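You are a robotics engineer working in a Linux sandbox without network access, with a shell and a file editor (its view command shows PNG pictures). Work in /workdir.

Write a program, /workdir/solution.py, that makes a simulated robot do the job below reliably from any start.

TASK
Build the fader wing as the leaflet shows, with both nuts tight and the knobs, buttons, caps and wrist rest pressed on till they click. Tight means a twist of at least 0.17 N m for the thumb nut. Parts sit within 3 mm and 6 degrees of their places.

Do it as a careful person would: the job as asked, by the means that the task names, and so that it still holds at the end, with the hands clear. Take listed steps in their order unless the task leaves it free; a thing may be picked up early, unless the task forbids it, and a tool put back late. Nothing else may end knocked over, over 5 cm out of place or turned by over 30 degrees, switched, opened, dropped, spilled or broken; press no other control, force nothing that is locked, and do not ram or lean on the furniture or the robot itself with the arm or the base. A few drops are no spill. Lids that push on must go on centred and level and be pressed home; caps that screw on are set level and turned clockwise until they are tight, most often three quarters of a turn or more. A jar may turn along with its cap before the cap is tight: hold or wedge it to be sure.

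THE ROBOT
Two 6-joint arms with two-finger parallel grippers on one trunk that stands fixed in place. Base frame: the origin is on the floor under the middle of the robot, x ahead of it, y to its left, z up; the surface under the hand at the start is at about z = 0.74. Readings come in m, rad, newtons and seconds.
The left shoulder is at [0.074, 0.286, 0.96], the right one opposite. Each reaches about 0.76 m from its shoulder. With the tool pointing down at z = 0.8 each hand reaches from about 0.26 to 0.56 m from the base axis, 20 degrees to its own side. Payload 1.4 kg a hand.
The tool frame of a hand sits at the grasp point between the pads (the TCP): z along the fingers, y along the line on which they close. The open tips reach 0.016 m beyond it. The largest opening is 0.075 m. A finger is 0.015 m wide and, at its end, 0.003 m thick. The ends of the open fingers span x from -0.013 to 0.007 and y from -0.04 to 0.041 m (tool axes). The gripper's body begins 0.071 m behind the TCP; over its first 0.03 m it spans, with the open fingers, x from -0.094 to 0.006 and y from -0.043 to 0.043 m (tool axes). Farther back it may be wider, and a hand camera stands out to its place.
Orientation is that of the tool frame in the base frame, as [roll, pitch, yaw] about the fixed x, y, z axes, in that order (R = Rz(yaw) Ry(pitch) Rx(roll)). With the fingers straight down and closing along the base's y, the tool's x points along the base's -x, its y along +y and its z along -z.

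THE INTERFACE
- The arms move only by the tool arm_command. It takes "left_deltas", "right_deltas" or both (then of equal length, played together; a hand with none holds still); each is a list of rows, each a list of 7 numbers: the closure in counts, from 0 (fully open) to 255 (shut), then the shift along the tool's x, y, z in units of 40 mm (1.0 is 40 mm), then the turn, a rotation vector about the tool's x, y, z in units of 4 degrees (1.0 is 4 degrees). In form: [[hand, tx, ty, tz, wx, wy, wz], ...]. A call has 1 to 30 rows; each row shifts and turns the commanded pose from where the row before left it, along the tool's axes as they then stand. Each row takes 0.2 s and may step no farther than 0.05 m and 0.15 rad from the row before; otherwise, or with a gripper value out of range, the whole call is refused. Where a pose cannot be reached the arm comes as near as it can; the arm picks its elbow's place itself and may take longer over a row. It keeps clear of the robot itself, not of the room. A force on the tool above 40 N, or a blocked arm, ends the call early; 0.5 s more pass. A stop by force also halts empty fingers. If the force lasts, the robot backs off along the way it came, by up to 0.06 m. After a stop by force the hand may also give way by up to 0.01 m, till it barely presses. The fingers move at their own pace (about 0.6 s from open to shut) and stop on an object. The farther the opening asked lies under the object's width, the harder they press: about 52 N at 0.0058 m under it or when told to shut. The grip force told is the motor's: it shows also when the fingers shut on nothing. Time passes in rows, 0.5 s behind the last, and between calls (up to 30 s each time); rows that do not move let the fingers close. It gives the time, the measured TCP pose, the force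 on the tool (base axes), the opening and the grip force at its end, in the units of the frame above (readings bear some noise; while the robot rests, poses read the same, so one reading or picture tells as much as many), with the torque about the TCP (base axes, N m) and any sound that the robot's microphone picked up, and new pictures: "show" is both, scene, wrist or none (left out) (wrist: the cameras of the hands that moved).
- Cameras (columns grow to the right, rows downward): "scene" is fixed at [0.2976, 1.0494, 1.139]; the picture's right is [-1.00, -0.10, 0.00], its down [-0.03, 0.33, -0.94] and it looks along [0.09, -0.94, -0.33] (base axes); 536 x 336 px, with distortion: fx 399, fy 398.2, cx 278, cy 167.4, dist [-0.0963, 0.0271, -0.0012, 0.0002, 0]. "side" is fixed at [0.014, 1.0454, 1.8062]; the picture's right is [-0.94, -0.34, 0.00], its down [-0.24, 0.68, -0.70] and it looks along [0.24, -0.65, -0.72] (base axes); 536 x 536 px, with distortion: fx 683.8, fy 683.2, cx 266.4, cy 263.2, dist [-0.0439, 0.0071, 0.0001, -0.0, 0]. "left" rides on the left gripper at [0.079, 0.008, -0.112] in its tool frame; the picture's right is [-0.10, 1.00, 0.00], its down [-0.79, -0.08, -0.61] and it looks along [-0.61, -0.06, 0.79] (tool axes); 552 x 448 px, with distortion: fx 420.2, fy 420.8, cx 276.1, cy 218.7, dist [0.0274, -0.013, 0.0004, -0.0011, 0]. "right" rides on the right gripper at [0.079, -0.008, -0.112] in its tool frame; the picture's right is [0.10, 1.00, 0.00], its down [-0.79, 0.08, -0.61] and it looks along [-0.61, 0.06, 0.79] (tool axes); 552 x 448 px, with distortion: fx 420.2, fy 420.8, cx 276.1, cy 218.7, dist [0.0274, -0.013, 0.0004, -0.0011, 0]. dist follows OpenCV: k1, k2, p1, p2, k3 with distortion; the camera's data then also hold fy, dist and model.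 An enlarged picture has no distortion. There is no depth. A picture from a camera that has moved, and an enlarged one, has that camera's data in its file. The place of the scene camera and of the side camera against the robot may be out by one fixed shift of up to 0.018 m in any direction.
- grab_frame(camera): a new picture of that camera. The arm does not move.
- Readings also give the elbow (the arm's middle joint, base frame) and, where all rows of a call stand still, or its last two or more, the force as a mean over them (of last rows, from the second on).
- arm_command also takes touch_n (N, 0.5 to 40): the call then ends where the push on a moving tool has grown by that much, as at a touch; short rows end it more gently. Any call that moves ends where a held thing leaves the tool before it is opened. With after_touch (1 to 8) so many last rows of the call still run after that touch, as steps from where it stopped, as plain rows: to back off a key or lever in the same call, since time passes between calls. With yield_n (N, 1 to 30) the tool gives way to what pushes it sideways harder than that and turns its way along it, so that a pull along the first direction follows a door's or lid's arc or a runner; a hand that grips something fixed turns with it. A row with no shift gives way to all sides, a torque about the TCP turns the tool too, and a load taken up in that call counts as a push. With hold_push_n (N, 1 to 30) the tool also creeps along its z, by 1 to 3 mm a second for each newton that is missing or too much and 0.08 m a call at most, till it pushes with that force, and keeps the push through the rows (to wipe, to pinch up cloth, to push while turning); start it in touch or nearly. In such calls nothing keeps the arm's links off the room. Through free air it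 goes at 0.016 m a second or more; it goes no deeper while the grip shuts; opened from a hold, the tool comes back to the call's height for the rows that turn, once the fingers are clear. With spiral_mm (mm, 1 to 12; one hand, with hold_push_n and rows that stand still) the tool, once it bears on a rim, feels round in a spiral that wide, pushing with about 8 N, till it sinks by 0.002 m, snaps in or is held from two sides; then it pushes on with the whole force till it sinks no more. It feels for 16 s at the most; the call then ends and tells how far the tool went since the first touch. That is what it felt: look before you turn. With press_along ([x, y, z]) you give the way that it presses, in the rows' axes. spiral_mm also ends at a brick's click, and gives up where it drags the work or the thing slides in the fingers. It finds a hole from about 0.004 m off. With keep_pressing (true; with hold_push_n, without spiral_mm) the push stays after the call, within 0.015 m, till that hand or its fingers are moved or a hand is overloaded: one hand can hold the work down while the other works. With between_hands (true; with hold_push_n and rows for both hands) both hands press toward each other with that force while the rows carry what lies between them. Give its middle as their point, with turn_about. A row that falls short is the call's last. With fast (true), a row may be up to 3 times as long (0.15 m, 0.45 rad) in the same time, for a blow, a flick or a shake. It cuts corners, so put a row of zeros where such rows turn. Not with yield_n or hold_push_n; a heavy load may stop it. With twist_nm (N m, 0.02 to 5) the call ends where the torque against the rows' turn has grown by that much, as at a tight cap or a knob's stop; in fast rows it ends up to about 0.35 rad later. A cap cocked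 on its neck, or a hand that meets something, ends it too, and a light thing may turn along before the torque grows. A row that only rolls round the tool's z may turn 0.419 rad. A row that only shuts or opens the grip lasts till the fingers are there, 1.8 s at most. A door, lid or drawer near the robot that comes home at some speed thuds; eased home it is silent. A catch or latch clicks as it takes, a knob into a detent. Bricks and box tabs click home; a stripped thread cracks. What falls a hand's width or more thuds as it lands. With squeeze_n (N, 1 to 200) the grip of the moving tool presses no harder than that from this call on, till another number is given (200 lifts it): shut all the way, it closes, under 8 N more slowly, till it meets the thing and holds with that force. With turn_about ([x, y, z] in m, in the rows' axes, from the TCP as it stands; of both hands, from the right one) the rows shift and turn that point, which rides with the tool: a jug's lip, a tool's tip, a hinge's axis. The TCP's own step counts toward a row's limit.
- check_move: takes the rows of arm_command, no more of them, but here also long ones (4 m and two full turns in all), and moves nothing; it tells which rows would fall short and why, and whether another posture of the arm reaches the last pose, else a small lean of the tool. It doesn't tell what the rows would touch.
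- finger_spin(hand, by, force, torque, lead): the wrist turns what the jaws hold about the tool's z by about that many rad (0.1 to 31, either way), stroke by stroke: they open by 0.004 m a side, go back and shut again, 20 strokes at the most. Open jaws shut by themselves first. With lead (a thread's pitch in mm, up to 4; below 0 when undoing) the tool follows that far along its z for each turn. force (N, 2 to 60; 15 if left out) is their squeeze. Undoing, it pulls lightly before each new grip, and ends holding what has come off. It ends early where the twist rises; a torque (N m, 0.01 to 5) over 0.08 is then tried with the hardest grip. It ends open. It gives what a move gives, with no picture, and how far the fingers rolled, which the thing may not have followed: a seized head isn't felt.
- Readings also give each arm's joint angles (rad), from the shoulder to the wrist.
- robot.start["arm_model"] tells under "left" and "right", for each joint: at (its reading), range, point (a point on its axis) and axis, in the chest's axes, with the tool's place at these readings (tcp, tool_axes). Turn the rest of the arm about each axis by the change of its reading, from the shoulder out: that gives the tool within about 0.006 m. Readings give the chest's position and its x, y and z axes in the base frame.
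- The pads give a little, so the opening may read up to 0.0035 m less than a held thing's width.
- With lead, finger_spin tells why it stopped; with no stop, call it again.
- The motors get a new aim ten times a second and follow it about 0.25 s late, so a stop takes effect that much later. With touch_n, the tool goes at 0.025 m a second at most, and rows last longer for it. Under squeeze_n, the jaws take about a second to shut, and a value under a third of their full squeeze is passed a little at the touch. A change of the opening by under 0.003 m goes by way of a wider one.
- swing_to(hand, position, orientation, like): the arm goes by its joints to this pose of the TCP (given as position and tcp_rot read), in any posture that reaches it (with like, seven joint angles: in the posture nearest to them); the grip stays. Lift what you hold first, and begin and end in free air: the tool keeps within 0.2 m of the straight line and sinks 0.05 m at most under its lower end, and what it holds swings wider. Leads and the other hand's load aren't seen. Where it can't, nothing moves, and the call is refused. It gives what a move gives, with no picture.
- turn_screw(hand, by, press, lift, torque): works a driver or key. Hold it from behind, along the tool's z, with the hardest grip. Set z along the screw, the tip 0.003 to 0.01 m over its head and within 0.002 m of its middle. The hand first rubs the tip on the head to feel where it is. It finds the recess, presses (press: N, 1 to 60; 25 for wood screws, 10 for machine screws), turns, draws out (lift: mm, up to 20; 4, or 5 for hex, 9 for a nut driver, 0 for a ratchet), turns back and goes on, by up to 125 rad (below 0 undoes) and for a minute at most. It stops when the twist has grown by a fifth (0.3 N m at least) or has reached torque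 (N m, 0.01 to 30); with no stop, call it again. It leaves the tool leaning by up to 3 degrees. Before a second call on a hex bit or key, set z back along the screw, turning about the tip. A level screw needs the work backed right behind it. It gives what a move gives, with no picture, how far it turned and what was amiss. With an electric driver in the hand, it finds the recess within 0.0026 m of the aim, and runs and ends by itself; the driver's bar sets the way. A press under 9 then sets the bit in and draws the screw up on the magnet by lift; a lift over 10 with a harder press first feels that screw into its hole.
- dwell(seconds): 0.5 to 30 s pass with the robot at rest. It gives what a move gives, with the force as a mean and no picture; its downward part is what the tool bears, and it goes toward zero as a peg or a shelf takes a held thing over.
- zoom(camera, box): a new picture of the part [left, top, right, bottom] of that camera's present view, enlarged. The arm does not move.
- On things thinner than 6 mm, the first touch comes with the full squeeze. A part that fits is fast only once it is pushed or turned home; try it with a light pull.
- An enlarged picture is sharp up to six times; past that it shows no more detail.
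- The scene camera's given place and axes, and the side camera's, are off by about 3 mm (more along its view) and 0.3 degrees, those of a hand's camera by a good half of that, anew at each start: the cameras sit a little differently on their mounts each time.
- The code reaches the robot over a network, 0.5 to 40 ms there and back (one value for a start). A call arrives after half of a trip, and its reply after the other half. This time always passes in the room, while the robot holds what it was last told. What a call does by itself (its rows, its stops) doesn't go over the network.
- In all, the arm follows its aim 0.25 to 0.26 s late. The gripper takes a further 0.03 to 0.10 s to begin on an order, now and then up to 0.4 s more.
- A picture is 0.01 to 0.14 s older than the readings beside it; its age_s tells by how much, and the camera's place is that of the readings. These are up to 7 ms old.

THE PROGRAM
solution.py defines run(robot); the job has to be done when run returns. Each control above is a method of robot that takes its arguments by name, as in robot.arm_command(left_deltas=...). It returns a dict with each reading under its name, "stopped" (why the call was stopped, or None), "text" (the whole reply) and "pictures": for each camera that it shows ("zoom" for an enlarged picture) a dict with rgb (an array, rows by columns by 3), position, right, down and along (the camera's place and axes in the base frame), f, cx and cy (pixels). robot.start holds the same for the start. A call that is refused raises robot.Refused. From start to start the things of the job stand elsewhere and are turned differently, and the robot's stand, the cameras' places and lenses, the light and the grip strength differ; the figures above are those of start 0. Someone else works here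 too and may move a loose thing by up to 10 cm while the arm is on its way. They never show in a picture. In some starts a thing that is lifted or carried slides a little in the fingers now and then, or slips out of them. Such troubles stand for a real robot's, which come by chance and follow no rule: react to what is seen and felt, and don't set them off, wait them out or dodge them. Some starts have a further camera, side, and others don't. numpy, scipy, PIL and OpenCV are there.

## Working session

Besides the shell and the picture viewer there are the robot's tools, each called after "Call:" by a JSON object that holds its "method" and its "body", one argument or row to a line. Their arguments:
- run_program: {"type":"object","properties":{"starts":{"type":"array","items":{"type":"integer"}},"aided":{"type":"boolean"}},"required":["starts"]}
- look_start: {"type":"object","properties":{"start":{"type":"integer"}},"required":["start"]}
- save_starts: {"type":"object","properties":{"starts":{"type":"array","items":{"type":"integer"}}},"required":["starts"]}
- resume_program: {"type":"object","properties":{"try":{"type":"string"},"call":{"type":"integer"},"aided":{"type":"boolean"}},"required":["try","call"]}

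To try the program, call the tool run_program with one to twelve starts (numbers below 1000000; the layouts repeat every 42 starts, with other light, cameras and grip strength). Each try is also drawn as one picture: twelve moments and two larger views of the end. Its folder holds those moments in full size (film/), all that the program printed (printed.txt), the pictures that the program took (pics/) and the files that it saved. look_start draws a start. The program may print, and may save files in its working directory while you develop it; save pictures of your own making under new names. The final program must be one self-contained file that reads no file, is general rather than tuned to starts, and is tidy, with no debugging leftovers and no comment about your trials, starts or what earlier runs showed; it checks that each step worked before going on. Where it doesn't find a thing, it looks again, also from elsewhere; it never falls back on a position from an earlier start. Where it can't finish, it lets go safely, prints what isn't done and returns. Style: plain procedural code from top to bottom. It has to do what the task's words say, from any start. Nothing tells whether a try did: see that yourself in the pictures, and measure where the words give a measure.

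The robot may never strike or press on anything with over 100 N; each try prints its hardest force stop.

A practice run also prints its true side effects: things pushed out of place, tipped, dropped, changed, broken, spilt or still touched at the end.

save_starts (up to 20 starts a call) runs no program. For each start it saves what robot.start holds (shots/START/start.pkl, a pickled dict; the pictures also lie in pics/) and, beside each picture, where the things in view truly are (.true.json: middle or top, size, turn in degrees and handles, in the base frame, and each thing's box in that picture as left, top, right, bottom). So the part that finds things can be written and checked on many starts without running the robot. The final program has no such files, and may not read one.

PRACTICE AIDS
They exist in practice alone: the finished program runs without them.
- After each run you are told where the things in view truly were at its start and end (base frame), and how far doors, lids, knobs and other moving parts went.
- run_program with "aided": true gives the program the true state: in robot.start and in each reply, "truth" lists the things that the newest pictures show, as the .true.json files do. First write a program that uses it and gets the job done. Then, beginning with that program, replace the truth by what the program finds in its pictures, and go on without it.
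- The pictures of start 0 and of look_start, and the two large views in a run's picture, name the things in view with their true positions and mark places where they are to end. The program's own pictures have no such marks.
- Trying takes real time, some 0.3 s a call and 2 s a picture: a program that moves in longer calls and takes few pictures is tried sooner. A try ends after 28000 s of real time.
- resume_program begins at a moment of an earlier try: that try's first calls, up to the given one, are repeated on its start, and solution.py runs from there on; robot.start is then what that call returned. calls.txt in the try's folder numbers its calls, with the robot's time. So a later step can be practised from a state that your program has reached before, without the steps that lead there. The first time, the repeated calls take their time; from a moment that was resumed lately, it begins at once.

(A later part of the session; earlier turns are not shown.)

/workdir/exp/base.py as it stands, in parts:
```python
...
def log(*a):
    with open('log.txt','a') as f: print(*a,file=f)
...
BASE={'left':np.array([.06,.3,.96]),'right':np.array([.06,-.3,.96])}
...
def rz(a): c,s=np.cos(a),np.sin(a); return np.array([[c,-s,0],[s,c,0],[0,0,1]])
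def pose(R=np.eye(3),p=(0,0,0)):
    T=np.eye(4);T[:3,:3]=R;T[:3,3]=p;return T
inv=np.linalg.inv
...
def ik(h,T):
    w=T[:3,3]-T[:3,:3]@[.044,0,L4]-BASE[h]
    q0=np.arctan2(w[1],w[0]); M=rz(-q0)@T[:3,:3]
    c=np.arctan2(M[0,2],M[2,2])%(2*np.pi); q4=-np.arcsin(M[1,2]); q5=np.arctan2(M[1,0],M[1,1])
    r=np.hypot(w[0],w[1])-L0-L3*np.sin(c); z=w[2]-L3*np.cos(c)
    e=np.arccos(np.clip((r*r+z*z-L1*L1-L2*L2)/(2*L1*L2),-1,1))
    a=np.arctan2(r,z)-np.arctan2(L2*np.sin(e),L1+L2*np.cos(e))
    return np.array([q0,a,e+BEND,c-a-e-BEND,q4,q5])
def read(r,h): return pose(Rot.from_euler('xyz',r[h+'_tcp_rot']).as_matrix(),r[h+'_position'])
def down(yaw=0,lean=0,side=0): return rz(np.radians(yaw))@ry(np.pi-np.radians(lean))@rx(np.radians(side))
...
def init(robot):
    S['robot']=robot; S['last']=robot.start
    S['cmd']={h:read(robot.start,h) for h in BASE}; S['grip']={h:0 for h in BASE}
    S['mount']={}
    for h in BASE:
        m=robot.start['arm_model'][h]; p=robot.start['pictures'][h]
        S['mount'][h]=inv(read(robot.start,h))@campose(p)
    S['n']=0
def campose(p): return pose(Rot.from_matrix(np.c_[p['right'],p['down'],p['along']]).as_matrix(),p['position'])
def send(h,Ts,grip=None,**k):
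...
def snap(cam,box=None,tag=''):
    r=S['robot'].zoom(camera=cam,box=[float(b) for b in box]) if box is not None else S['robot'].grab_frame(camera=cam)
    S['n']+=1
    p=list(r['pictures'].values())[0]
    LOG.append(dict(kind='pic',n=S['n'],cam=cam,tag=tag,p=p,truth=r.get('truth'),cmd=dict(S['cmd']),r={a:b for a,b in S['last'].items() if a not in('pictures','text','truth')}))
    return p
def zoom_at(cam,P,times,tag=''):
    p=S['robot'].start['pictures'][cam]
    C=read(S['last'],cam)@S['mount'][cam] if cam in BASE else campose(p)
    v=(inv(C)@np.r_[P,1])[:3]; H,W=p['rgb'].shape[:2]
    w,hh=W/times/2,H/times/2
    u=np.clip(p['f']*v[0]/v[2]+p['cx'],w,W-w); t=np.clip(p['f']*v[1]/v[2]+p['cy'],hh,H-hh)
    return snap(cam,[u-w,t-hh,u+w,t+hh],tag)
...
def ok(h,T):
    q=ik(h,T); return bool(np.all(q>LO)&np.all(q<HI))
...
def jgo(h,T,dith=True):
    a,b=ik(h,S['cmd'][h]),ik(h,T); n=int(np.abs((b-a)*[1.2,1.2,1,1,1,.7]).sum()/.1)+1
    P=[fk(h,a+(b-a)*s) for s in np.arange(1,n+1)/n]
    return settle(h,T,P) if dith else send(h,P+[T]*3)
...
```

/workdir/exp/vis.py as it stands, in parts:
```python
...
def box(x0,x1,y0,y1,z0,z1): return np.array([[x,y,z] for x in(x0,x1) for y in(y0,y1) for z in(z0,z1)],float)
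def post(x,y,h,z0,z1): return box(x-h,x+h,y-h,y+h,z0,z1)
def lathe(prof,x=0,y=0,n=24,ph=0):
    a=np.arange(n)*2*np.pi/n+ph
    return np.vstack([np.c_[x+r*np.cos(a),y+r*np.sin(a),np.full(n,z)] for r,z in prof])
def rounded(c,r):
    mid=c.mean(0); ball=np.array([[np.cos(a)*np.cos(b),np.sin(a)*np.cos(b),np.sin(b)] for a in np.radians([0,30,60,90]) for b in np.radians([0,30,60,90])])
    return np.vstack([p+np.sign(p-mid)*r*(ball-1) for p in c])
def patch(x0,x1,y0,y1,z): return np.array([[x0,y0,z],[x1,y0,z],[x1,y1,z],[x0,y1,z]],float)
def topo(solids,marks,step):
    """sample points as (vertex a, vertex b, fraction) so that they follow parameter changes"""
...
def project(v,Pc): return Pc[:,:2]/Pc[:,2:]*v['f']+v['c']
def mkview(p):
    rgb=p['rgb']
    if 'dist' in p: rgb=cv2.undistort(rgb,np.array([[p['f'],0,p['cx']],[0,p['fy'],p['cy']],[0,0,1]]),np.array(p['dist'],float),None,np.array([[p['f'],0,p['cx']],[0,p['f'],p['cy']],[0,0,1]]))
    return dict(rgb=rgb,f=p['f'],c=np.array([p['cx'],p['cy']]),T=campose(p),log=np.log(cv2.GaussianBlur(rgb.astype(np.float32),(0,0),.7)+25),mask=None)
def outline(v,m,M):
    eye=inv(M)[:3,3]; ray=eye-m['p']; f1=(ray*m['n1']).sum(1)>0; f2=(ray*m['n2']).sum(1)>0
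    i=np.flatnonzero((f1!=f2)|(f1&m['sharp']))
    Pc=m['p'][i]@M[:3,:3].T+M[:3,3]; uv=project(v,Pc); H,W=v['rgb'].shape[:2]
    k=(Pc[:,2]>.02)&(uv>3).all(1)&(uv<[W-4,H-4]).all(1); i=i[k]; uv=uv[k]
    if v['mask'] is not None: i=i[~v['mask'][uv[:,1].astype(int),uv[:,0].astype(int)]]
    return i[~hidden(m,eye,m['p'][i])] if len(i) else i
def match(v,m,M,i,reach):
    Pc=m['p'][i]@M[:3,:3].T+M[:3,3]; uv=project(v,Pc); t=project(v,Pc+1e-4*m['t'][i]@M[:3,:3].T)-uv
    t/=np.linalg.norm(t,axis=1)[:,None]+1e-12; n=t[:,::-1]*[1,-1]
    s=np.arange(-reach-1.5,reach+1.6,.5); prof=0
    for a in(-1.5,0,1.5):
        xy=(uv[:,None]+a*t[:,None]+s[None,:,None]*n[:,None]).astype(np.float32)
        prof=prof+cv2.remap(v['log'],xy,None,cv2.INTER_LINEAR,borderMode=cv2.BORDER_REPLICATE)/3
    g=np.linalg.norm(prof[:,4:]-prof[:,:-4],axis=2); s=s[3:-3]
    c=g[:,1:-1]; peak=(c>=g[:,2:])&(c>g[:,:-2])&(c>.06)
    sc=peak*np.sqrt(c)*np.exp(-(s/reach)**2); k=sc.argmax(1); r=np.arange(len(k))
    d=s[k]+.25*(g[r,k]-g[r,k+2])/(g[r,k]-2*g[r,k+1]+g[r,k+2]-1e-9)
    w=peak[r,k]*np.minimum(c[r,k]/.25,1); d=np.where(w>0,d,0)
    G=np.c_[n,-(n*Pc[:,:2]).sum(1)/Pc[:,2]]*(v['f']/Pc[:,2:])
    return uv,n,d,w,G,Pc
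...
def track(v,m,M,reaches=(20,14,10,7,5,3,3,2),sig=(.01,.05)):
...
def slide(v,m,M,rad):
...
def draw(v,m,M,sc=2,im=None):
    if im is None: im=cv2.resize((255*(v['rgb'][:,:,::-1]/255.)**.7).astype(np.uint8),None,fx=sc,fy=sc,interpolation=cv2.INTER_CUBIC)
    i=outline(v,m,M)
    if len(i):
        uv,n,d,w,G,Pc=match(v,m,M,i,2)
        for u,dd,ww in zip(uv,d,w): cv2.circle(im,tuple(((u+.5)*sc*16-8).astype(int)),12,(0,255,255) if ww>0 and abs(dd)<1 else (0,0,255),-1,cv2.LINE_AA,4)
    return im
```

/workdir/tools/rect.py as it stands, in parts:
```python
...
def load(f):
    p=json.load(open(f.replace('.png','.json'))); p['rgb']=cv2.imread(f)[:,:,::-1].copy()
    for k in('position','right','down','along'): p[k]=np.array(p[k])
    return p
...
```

View /workdir/view/a.png

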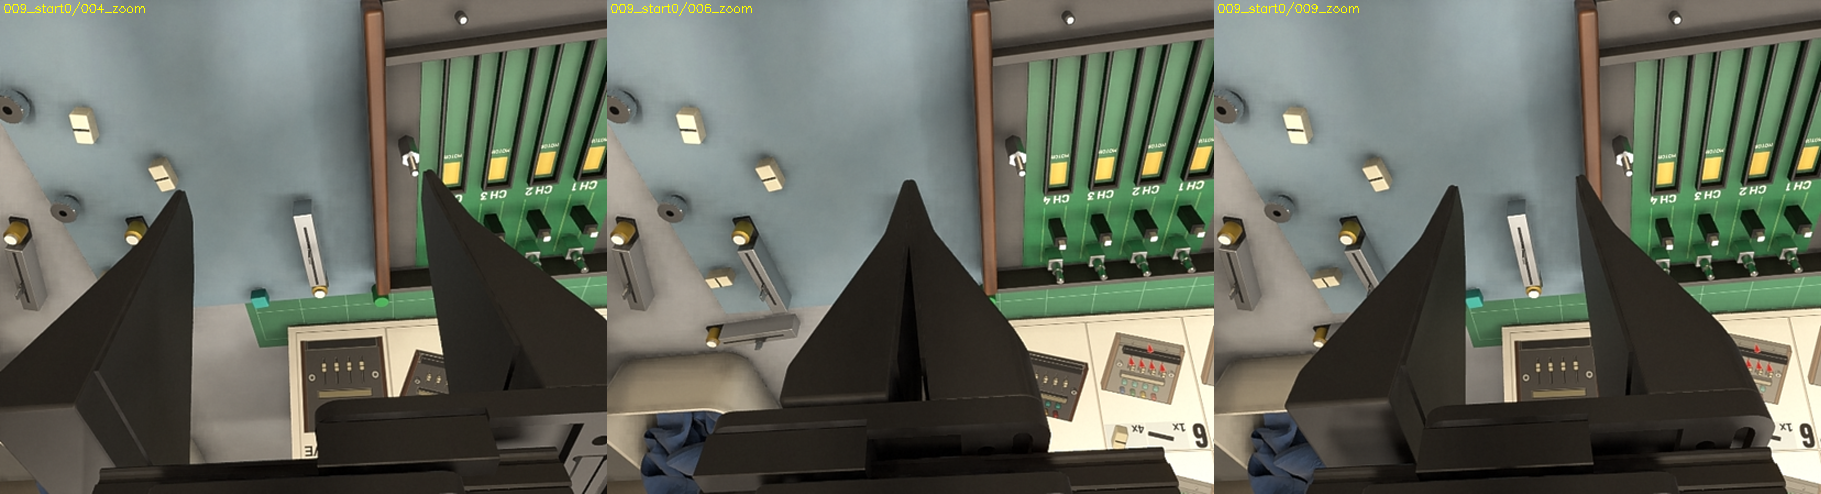

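```bash
cd /workdir; cat > exp/e6.py <<'E'
def main(robot):
    h='left'
    for R,p in ((down(0),(.27,.55,.97)),(down(90),(.28,.55,.97)),(down(90,90),(.28,.8,1.0)),(down(90,90)@rz(np.pi/2),(.28,.8,1.0))):
        T=pose(R,p); log(ok(h,T),ik(h,T))
        if not ok(h,T): continue
        jgo(h,T)
        for g in (0,255):
            send(h,[T]*6,grip=g)
            zoom_at('side',(T@[-.02,0,-.1,1])[:3],1.0,'g'); zoom_at('side',(T@[-.01,0,-.02,1])[:3],3 if p[1]<.7 else 1.5,'f')
            snap(h,[150,80,420,300],'tip')
E
cat exp/base.py exp/e6.py > solution.py; timeout 100 python3 tools/dry.py 1; cat /tmp/dry/log.txt; cat shots/1/pics/000_side.json
```

```text
start 1 calls 16 rows 224 pics 24
True [0.7775 0.3244 1.4867 1.3305 0.     0.7775]
True [ 0.9284  0.3681  1.4275  1.346  -0.     -0.6424]
True [ 0.9879  0.4223  2.0595 -0.911  -0.5829  0.    ]
True [ 0.9015  0.6101  1.9751 -1.0144 -0.6693  1.5708]
{"position": [0.2506, 1.0283, 1.0763], "right": [-0.9798, -0.1999, 0.0], "down": [-0.0516, 0.2529, -0.9661], "along": [0.1931, -0.9466, -0.2581], "f": 649.5, "cx": 266.4, "cy": 263.2, "fy": 648.9, "dist": [-0.0439, 0.0071, 0.0001, -0.0, 0], "model": "radial", "age_s": 0.137}/workdir/solution.py:84: UserWarning: Gimbal lock detected. Setting third angle to zero since it is not possible to uniquely determine all angles.
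  return send(h,pre+[fk(h,q+a*BAND) for a in np.repeat([1.6,-1.4,1.2,-1,.8,-.6,.4,-.2,0],2)])
/workdir/solution.py:100: UserWarning: Gimbal lock detected. Setting third angle to zero since it is not possible to uniquely determine all angles.
  send(h,[T]*6,grip=g)
```

Call:
{"method": "run_program", "body": {
  "starts": [1],
  "aided": true
}}

```text
start 1: the program ran to its end; ended at 56 s after 40 calls; force stops 0; side effects: none; picture: runs/010_start1/film.png
truly, at the start (base frame, m): fader wing chassis middle [0.44, 0.18, 0.775], turned -90.0 degrees; face plate middle [0.474, 0.45, 0.758], turned -90.0 degrees; motor fader middle [0.525, 0.005, 0.768], turned -88.0 degrees; motor fader middle [0.525, -0.05, 0.768], turned -93.0 degrees; motor fader middle [0.525, -0.105, 0.768], turned -89.0 degrees; motor fader middle [0.59, -0.217, 0.768], turned 151.0 degrees; wrist rest middle [0.312, 0.431, 0.759], turned 95.0 degrees; fader cap middle [0.262, -0.122, 0.746], turned -59.0 degrees; mute button middle [0.61, -0.136, 0.75], turned 89.0 degrees; green knob middle [0.523, -0.286, 0.749], turned 104.0 degrees; fader cap middle [0.455, -0.155, 0.756], turned -164.0 degrees; mute button middle [0.4, -0.245, 0.746], turned -121.0 degrees; red knob middle [0.519, -0.207, 0.758], turned -109.0 degrees; fader cap middle [0.377, -0.153, 0.756], turned 86.0 degrees; mute button middle [0.262, -0.173, 0.746], turned -10.0 degrees; blue knob middle [0.614, -0.09, 0.749], turned 18.0 degrees
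truly, at the end (base frame, m): fader wing chassis middle [0.44, 0.18, 0.775], turned -90.0 degrees; face plate middle [0.474, 0.45, 0.758], turned -90.0 degrees; motor fader middle [0.525, 0.005, 0.768], turned -88.0 degrees; motor fader middle [0.525, -0.05, 0.768], turned -93.0 degrees; motor fader middle [0.525, -0.105, 0.768], turned -89.0 degrees; motor fader middle [0.59, -0.217, 0.768], turned 151.0 degrees; wrist rest middle [0.312, 0.431, 0.759], turned 95.0 degrees; fader cap middle [0.262, -0.122, 0.746], turned -59.0 degrees; mute button middle [0.61, -0.136, 0.75], turned 89.0 degrees; green knob middle [0.523, -0.286, 0.749], turned 104.0 degrees; fader cap middle [0.455, -0.155, 0.756], turned -164.0 degrees; mute button middle [0.4, -0.245, 0.746], turned -121.0 degrees; red knob middle [0.519, -0.207, 0.758], turned -109.0 degrees; fader cap middle [0.377, -0.153, 0.756], turned 86.0 degrees; mute button middle [0.262, -0.173, 0.746], turned -10.0 degrees; blue knob middle [0.614, -0.09, 0.749], turned 18.0 degrees
```

```bash
cd /workdir; cat > /tmp/a.py <<'E'
exec(open('exp/base.py').read()); exec(open('exp/vis.py').read())
L=[e for e in pickle.load(open('runs/010_start1/log.pkl','rb'))['log'] if e['kind']=='pic' and e['cam']=='side']
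def rect(e,ax,ay,xr,yr,s,off=(0,0,0),grid=10):
    v=mkview(e['p']); M=inv(v['T'])@read(e['r'],'left')
    X,Y=np.meshgrid(np.arange(xr[0]*s,xr[1]*s)/s,np.arange(yr[0]*s,yr[1]*s)/s)
    P=np.zeros(X.shape+(3,))+off; P[...,ax]=X; P[...,ay]=Y
    uv=project(v,P.reshape(-1,3)/1000@M[:3,:3].T+M[:3,3]).reshape(X.shape+(2,)).astype(np.float32)
    im=cv2.remap(v['rgb'][:,:,::-1].copy(),uv,None,cv2.INTER_CUBIC); im=(255*(im/255.)**.5).astype(np.uint8)
    for x in range(xr[0],xr[1],grid):
        u=int((x-xr[0])*s)
        if x%(2*grid)==0: cv2.putText(im,str(x),(u-10,12),0,.38,(0,255,255),1)
        for y in range(yr[0],yr[1],grid):
            w=int((y-yr[0])*s); cv2.circle(im,(u,w),1,(0,0,255),-1)
            if y%(2*grid)==0: cv2.putText(im,str(y),(0,w+4),0,.38,(0,255,255),1)
    print((inv(M)[:3,3]*1000).round())
    return im
a=np.hstack([rect(L[0],0,2,(-160,140),(-260,40),2,grid=20),rect(L[4],1,2,(-140,160),(-260,40),2,(-44,0,0),20),rect(L[6],1,2,(-140,160),(-260,40),2,(-44,0,0),20)])
b=np.hstack([rect(L[3],0,2,(-90,30),(-80,30),5),rect(L[7],1,2,(-60,60),(-80,30),5),rect(L[5],1,2,(-60,60),(-80,30),5)])
c=np.hstack([cv2.resize((255*(e['p']['rgb'][:,:,::-1]/255.)**.5).astype(np.uint8),(450,450)) for e in (L[8],L[10],L[12],L[14])])
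cv2.imwrite('view/a.png',np.vstack([a,b,c]))
E
python3 /tmp/a.py
```

```text
[  17.  478. -111.]
[-479.   31. -110.]
[-479.   30. -110.]
[  17.  478. -111.]
[-479.   30. -110.]
[-479.   31. -110.]
```

View /workdir/view/a.png

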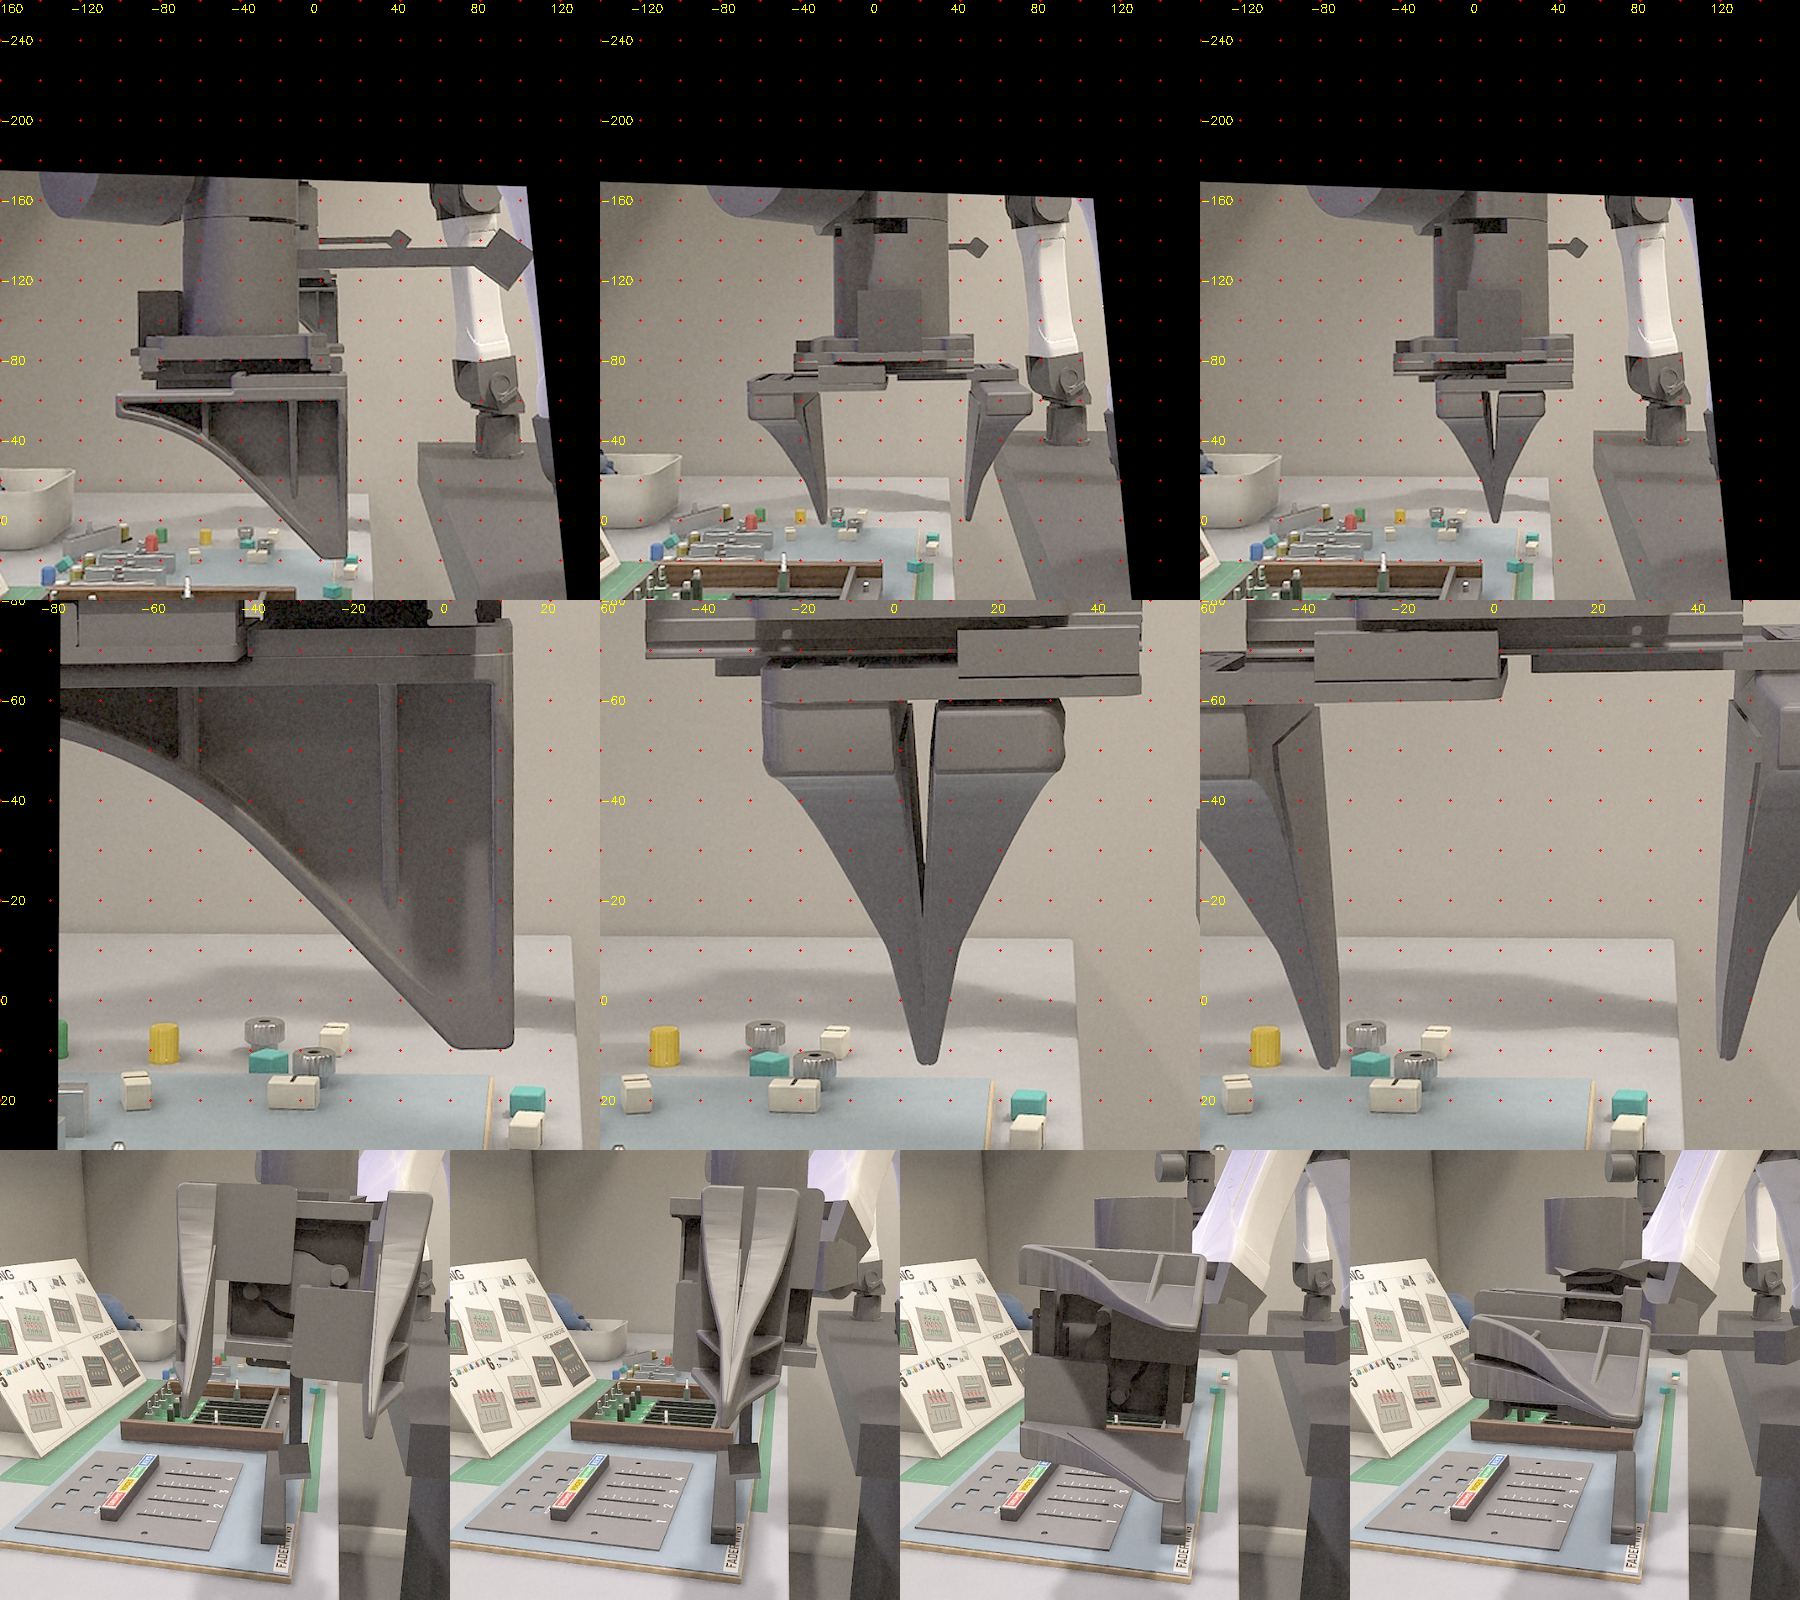

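```bash
cd /workdir
cat > exp/models.py <<'E'
CH=[54,18,-18,-54]
PCH=dict(cz=36,cy=107,cr=2.5,wz=33,fx0=-94,fx1=-88,bx=119,lz=16,floor=8,pz=10,px0=-86,px1=117,py=80,bx0=-85.3,bx1=26.2,by=8.8,bw=2.5,bz=16,ax0=2.5,ax1=23,ay=6.5,
 sx=63.5,sh=5,sz=33,th=2.5,tz=40,kx=99.5,kh=6.5,kz=25,kr=3,kz2=46,kr1=4,kz1=33,ux=-19.5,uy=90,ur=6.8,uz=33,ur2=2.8,gx=-110,gy=60,gr=3,gz=24,lx0=46,lx1=111,ly=9)
def chassis(P):
    globals().update({'_'+k:v for k,v in P.items()})
    S=[box(-125,125,-_cy,_cy,0,_floor),box(-125,_fx0,-_cy,_cy,0,_lz),box(_fx0,_fx1,-_cy,_cy,0,_wz),box(_bx,125,-_cy,_cy,0,_wz),box(_px0,_px1,-_py,_py,_floor,_pz)];M=[]
    for s in(1,-1):
        S+=[rounded(box(-125,125,s*_cy,s*119,0,_cz),_cr),lathe([(_ur,_floor),(_ur,_uz)],_ux,s*_uy,6),lathe([(_ur2,_uz),(_ur2,50.7),(1.5,52)],_ux,s*_uy,16),lathe([(_gr,_lz),(_gr,_gz-1.5),(1.5,_gz)],_gx,s*_gy,16)]
    for y in CH:
        S+=[box(_bx0-_bw,_bx1+_bw,y+s*_by,y+s*(_by+_bw),_pz,_bz) for s in(1,-1)]+[box(_bx0-_bw,_bx0,y-_by-_bw,y+_by+_bw,_pz,_bz),box(_bx1,_bx1+_bw,y-_by-_bw,y+_by+_bw,_pz,_bz)]
        S+=[post(_sx,y,_sh,_pz,_sz),post(_sx,y,_th,_sz,_tz),post(_kx,y,_kh,_pz,_kz),lathe([(_kr1,_kz),(_kr1,_kz1)],_kx,y,16),lathe([(_kr,_kz1),(_kr,_kz2-1.5),(1.5,_kz2)],_kx,y,16)]
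        M+=[patch(_ax0,_ax1,y-_ay,y+_ay,_pz+.1)]
    return S,M
def fingers(w,pad=0):
    S=[]
    for s in(1,-1):
        def sec(x0,z,t,i=0): return [[x,s*(w/2+y),z] for x in(x0-pad,7+pad) for y in(i-pad,t+pad)]
        S+=[np.array(sec(-5,16+pad,2)+sec(-28,-8,6.5),float),np.array(sec(-28,-8,6.5)+sec(-48,-30,16),float),np.array(sec(-48,-30,16)+sec(-95,-51,27)+sec(-95,-68,28),float)]
    return S+[box(-95,7+pad,-43-w/2,43+w/2,-90,-57+pad)]
MOUNT={h:pose(Rot.from_matrix(np.c_[[-.1*s,1,0],[-.79,-.08*s,-.61],[-.61,-.06*s,.79]]).as_matrix(),[.079,.008*s,-.112]) for h,s in(('left',1),('right',-1))}
def handview(e,start):
    v=mkview(e['p']); h=e['cam']
    if h in BASE:
        Mi=inv(inv(read(start,h))@campose(start['pictures'][h])); m=np.zeros(v['rgb'].shape[:2],np.uint8)
        for P in fingers(e['r'][h+'_gripper_width']*1000,3):
            cv2.fillConvexPoly(m,cv2.convexHull(project(v,P/1000@Mi[:3,:3].T+Mi[:3,3]).astype(np.int32)),1)
        v['mask']=m>0
    return v
def fitparams(fn,P,views,stp,free=None,its=((6,3),(4,3),(3,2),(2,1.5),(2,1.5)),fixed=()):
    names=[k for k in (free or P) if k not in fixed]
    for reach,_ in its:
        So,Ma=fn(P); m=topo(So,Ma,stp); V=np.vstack(So+Ma); D=[]
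        for k in names:
            So,Ma=fn({**P,k:P[k]+.01}); dV=(np.vstack(So+Ma)-V)/.01; D.append((dV[m['a']]*(1-m['f'])+dV[m['b']]*m['f'])/1000)
        D=np.stack(D,2); A=np.eye(len(names))*.5; b=np.zeros(len(names)); sc=[]
        for v in views:
            v['M'],s,_=track(v,m,v['M'],(reach+2,reach,reach)); sc.append(s); i=outline(v,m,v['M'])
            uv,n,d,w,G,Pc=match(v,m,v['M'],i,reach); W=np.sqrt(w/(1+(d/(reach*.4))**2)**2)
            J=np.c_[G,np.cross(Pc-Pc.mean(0),G)]*W[:,None]; K=np.einsum('ij,ijk->ik',G@v['M'][:3,:3],D[i])*W[:,None]
            Q=np.linalg.qr(J)[0]; K-=Q@(Q.T@K); A+=K.T@K; b+=K.T@(d*W)
        x=np.linalg.solve(A,b)
        for k,dx in zip(names,x): P[k]+=dx
    print({k:round(float(v),2) for k,v in P.items()}); print(np.round(sc,2))
    return topo(*fn(P),stp)
E
cat > /tmp/a.py <<'E'
for f in('base','vis','models'): exec(open(f'exp/{f}.py').read())
import sys;sys.path.insert(0,'tools'); from rect import load
m=topo(*chassis(PCH),1.5); V=[]
for f,c in (('003_start0/pics/005',(.39,.18)),('003_start0/pics/006',(.39,.18)),('002_start0/pics/003',(.39,.18)),('002_start0/pics/005',(.39,.18))):
    v=mkview(load(f'runs/{f}_zoom.png')); M=inv(v['T'])@pose(p=(*c,.749)); M=slide(v,m,M,90); v['M'],s,_=track(v,m,M,(8,6,4,3),(.002,.002)); print(s); V.append(v)
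cv2.imwrite('view/a.png',np.hstack([draw(v,m,v['M'],1.75) for v in V[:2]]))
E
python3 /tmp/a.py
```

```text
0.5406729826853969
0.42056338028169016
0.5627899271040424
0.6050968828980623
```

View /workdir/view/a.png

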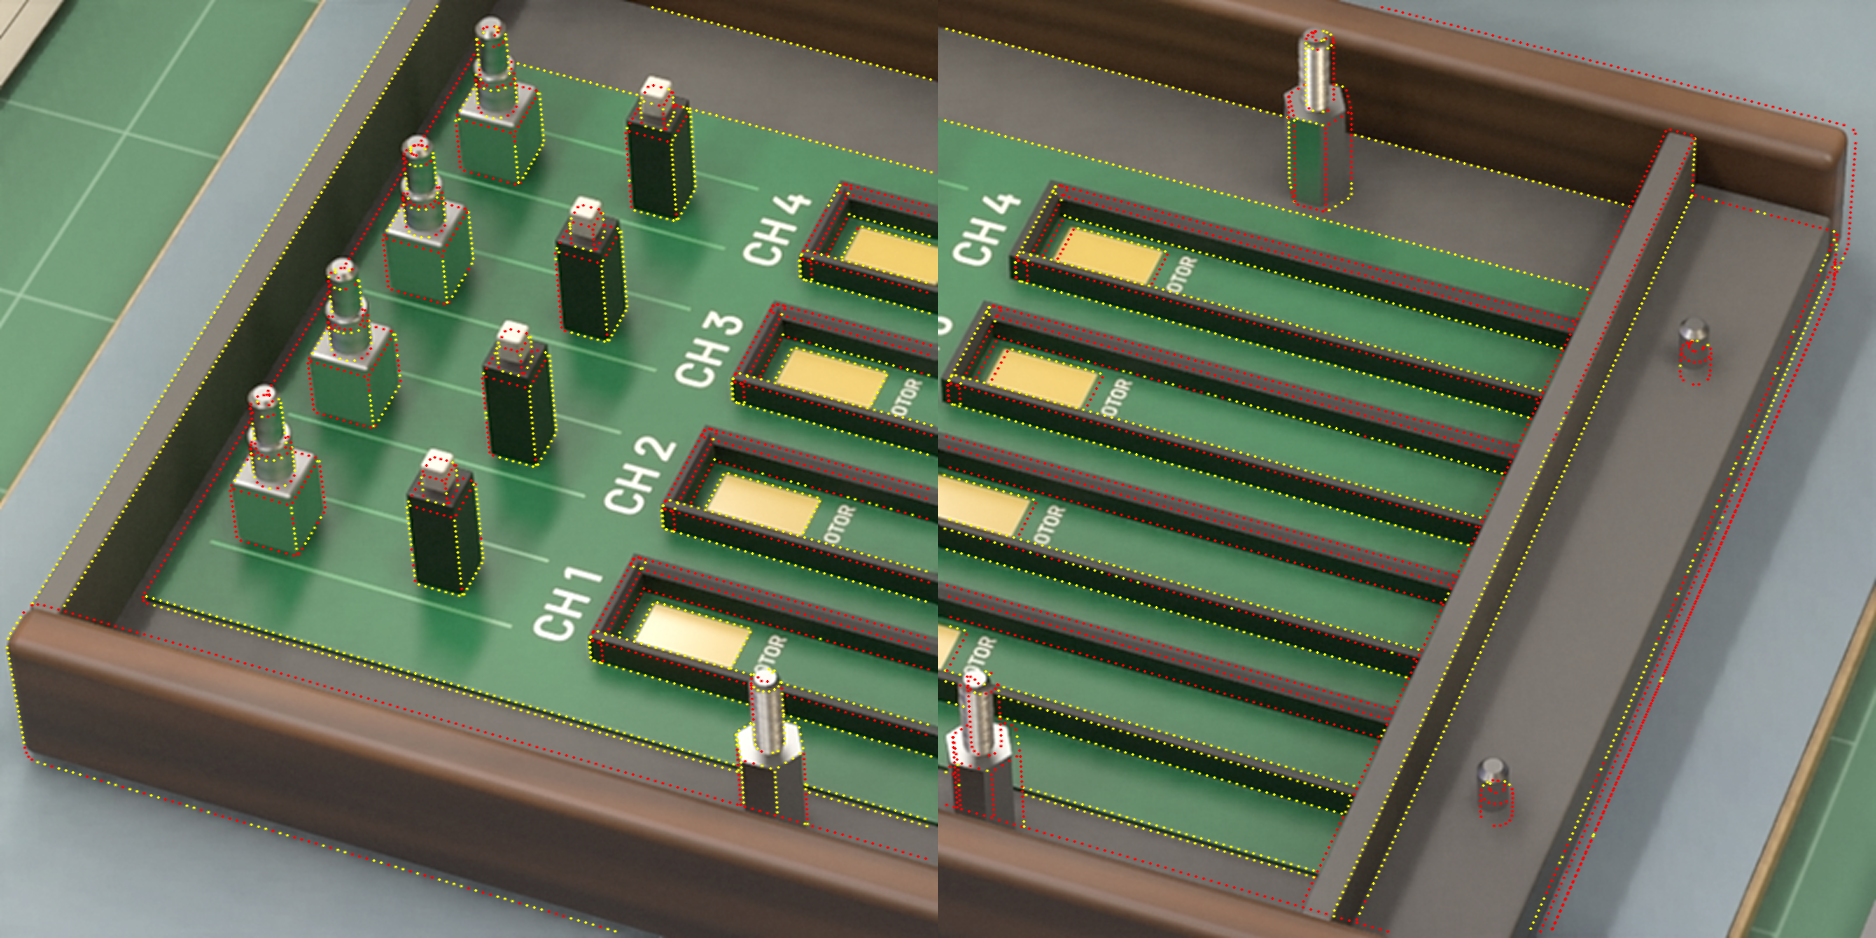

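```bash
cd /workdir; python3 - <<'E'
s=open('exp/vis.py').read()
s=s.replace("mask=None)","soft=cv2.GaussianBlur(rgb.astype(np.float32),(0,0),.6),mask=None)")
s=s.replace("cv2.remap(v['log'],xy","cv2.remap(v['soft'],xy").replace("g=np.linalg.norm(prof[:,4:]-prof[:,:-4],axis=2);","g=np.linalg.norm(prof[:,4:]-prof[:,:-4],axis=2)/(prof.mean((1,2))+25)[:,None];")
open('exp/vis.py','w').write(s)
s=open('exp/models.py').read()
s=s.replace("lz=16","lz=20,cx=125,cy2=119,wx=125").replace("gz=24","gz=31").replace("sz=33","sz=34").replace("tz=40","tz=41.5").replace("box(-125,125,s*_cy,s*119,","box(-_cx,_cx,s*_cy,s*_cy2,").replace("box(_bx,125,","box(_bx,_wx,").replace("box(-125,125,-_cy,_cy,0,_floor)","box(_fx1,_bx,-_cy,_cy,0,_floor)")
open('exp/models.py','w').write(s)
E
cat > /tmp/a.py <<'E'
for f in('base','vis','models'): exec(open(f'exp/{f}.py').read())
import sys;sys.path.insert(0,'tools'); from rect import load
m=topo(*chassis(PCH),3); V=[]; t=time.time()
for f,c in (('003_start0/pics/005',(.39,.18)),('003_start0/pics/006',(.39,.18)),('002_start0/pics/003',(.39,.18)),('002_start0/pics/005',(.39,.18))):
    v=mkview(load(f'runs/{f}_zoom.png')); M=inv(v['T'])@pose(p=(*c,.749)); M=slide(v,m,M,90); v['M'],s,_=track(v,m,M,(8,6,4,3),(.002,.002)); V.append(v)
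for s,c in((0,(.39,.18)),(13,(.44,.28))):
    D=pickle.load(open(f'runs/009_start{s}/log.pkl','rb')); ss=[]
    for e in D['log']:
        if e['kind']=='pic' and e['tag'] in('ch','chz'):
            v=handview(e,D['start'])
            M=slide(v,m,inv(v['T'])@pose(p=(*c,.749)),60) if e['tag']=='ch' else M
            M,sc,_=track(v,m,M,(10,10,7,7,5,5,3,3) if e['tag']=='ch' else (4,3)); v['M']=M; ss.append(sc); del v['log']
            if sc>.5: V.append(v)
    print(np.round(ss,2),time.time()-t)
m=fitparams(chassis,PCH,V,2,its=((4,0),(3,0),(3,0),(2,0),(2,0),(2,0)))
pickle.dump(PCH,open('exp/PCH.pkl','wb'))
cv2.imwrite('view/a.png',np.hstack([draw(v,m,v['M'],1.75)[:780] for v in (V[1],V[12])]))
E
time python3 /tmp/a.py
```

```text
[0.68 0.73 0.55 0.75 0.69 0.54 0.61 0.71 0.59 0.72 0.74 0.61 0.76 0.7  0.55 0.75 0.7  0.54 0.77 0.7  0.6  0.74 0.71 0.6  0.66 0.62 0.5  0.4  0.69 0.51 0.66 0.64 0.44 0.63 0.73 0.6  0.7  0.74 0.54
 0.62 0.72 0.59 0.62 0.61 0.45 0.74 0.72 0.55 0.63 0.76 0.56 0.67 0.63 0.52 0.67 0.63 0.45 0.64 0.64 0.48 0.75 0.65 0.57] 15.55636477470398
[0.63 0.65 0.57 0.69 0.63 0.55 0.65 0.73 0.6  0.68 0.72 0.57 0.66 0.66 0.53 0.65 0.63 0.61 0.6  0.71 0.59 0.63 0.64 0.59 0.77 0.67 0.5  0.66 0.61 0.47 0.56 0.66 0.46 0.53 0.64 0.58 0.66 0.58 0.52
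 0.78 0.77 0.53 0.35 0.64 0.54 0.74 0.43 0.28 0.72 0.68 0.48 0.56 0.34 0.24 0.47 0.66 0.52 0.64 0.42 0.34 0.69 0.62 0.46] 32.99575448036194
{'cz': 35.57, 'cy': 106.64, 'cr': 3.39, 'wz': 32.52, 'fx0': -95.84, 'fx1': -90.28, 'bx': 119.25, 'lz': 20.32, 'cx': 124.95, 'cy2': 119.17, 'wx': 125.06, 'floor': 8.89, 'pz': 10.68, 'px0': -88.78, 'px1': 116.57, 'py': 79.76, 'bx0': -86.41, 'bx1': 25.18, 'by': 8.26, 'bw': 3.01, 'bz': 16.21, 'ax0': 1.73, 'ax1': 22.03, 'ay': 6.22, 'sx': 62.93, 'sh': 4.81, 'sz': 36.41, 'th': 2.41, 'tz': 43.05, 'kx': 98.93, 'kh': 6.23, 'kz': 27.09, 'kr': 2.93, 'kz2': 48.29, 'kr1': 3.92, 'kz1': 35.49, 'ux': -20.1, 'uy': 90.03, 'ur': 6.55, 'uz': 33.28, 'ur2': 2.86, 'gx': -111.19, 'gy': 59.97, 'gr': 2.89, 'gz': 30.38, 'lx0': 46.0, 'lx1': 111.0, 'ly': 9.0}
[0.79 0.77 0.73 0.77 0.82 0.81 0.8  0.83 0.88 0.78 0.87 0.81 0.84 0.87 0.86 0.74 0.87 0.88 0.8  0.84 0.83 0.85 0.85 0.86 0.61 0.81 0.81 0.84 0.89 0.77 0.86 0.87 0.78 0.76 0.76 0.79 0.86 0.74 0.89
 0.86 0.75 0.78 0.8  0.75 0.8  0.77 0.83 0.8  0.74 0.76 0.84 0.72 0.83 0.79 0.77 0.83 0.81 0.74 0.79 0.83 0.79 0.74 0.77 0.72 0.8  0.72 0.82 0.74 0.83 0.79 0.81 0.82 0.82 0.72 0.77 0.8  0.79 0.82
 0.74 0.68 0.74 0.8  0.75 0.76 0.77 0.83 0.82 0.72 0.83 0.8  0.75 0.71 0.85 0.73 0.76 0.74 0.77 0.73 0.72 0.84 0.82 0.76 0.81 0.84 0.79 0.76 0.76 0.78 0.79 0.78 0.8  0.77 0.77]
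real	2m39.165s
user	4m52.869s
sys	0m22.357s
```

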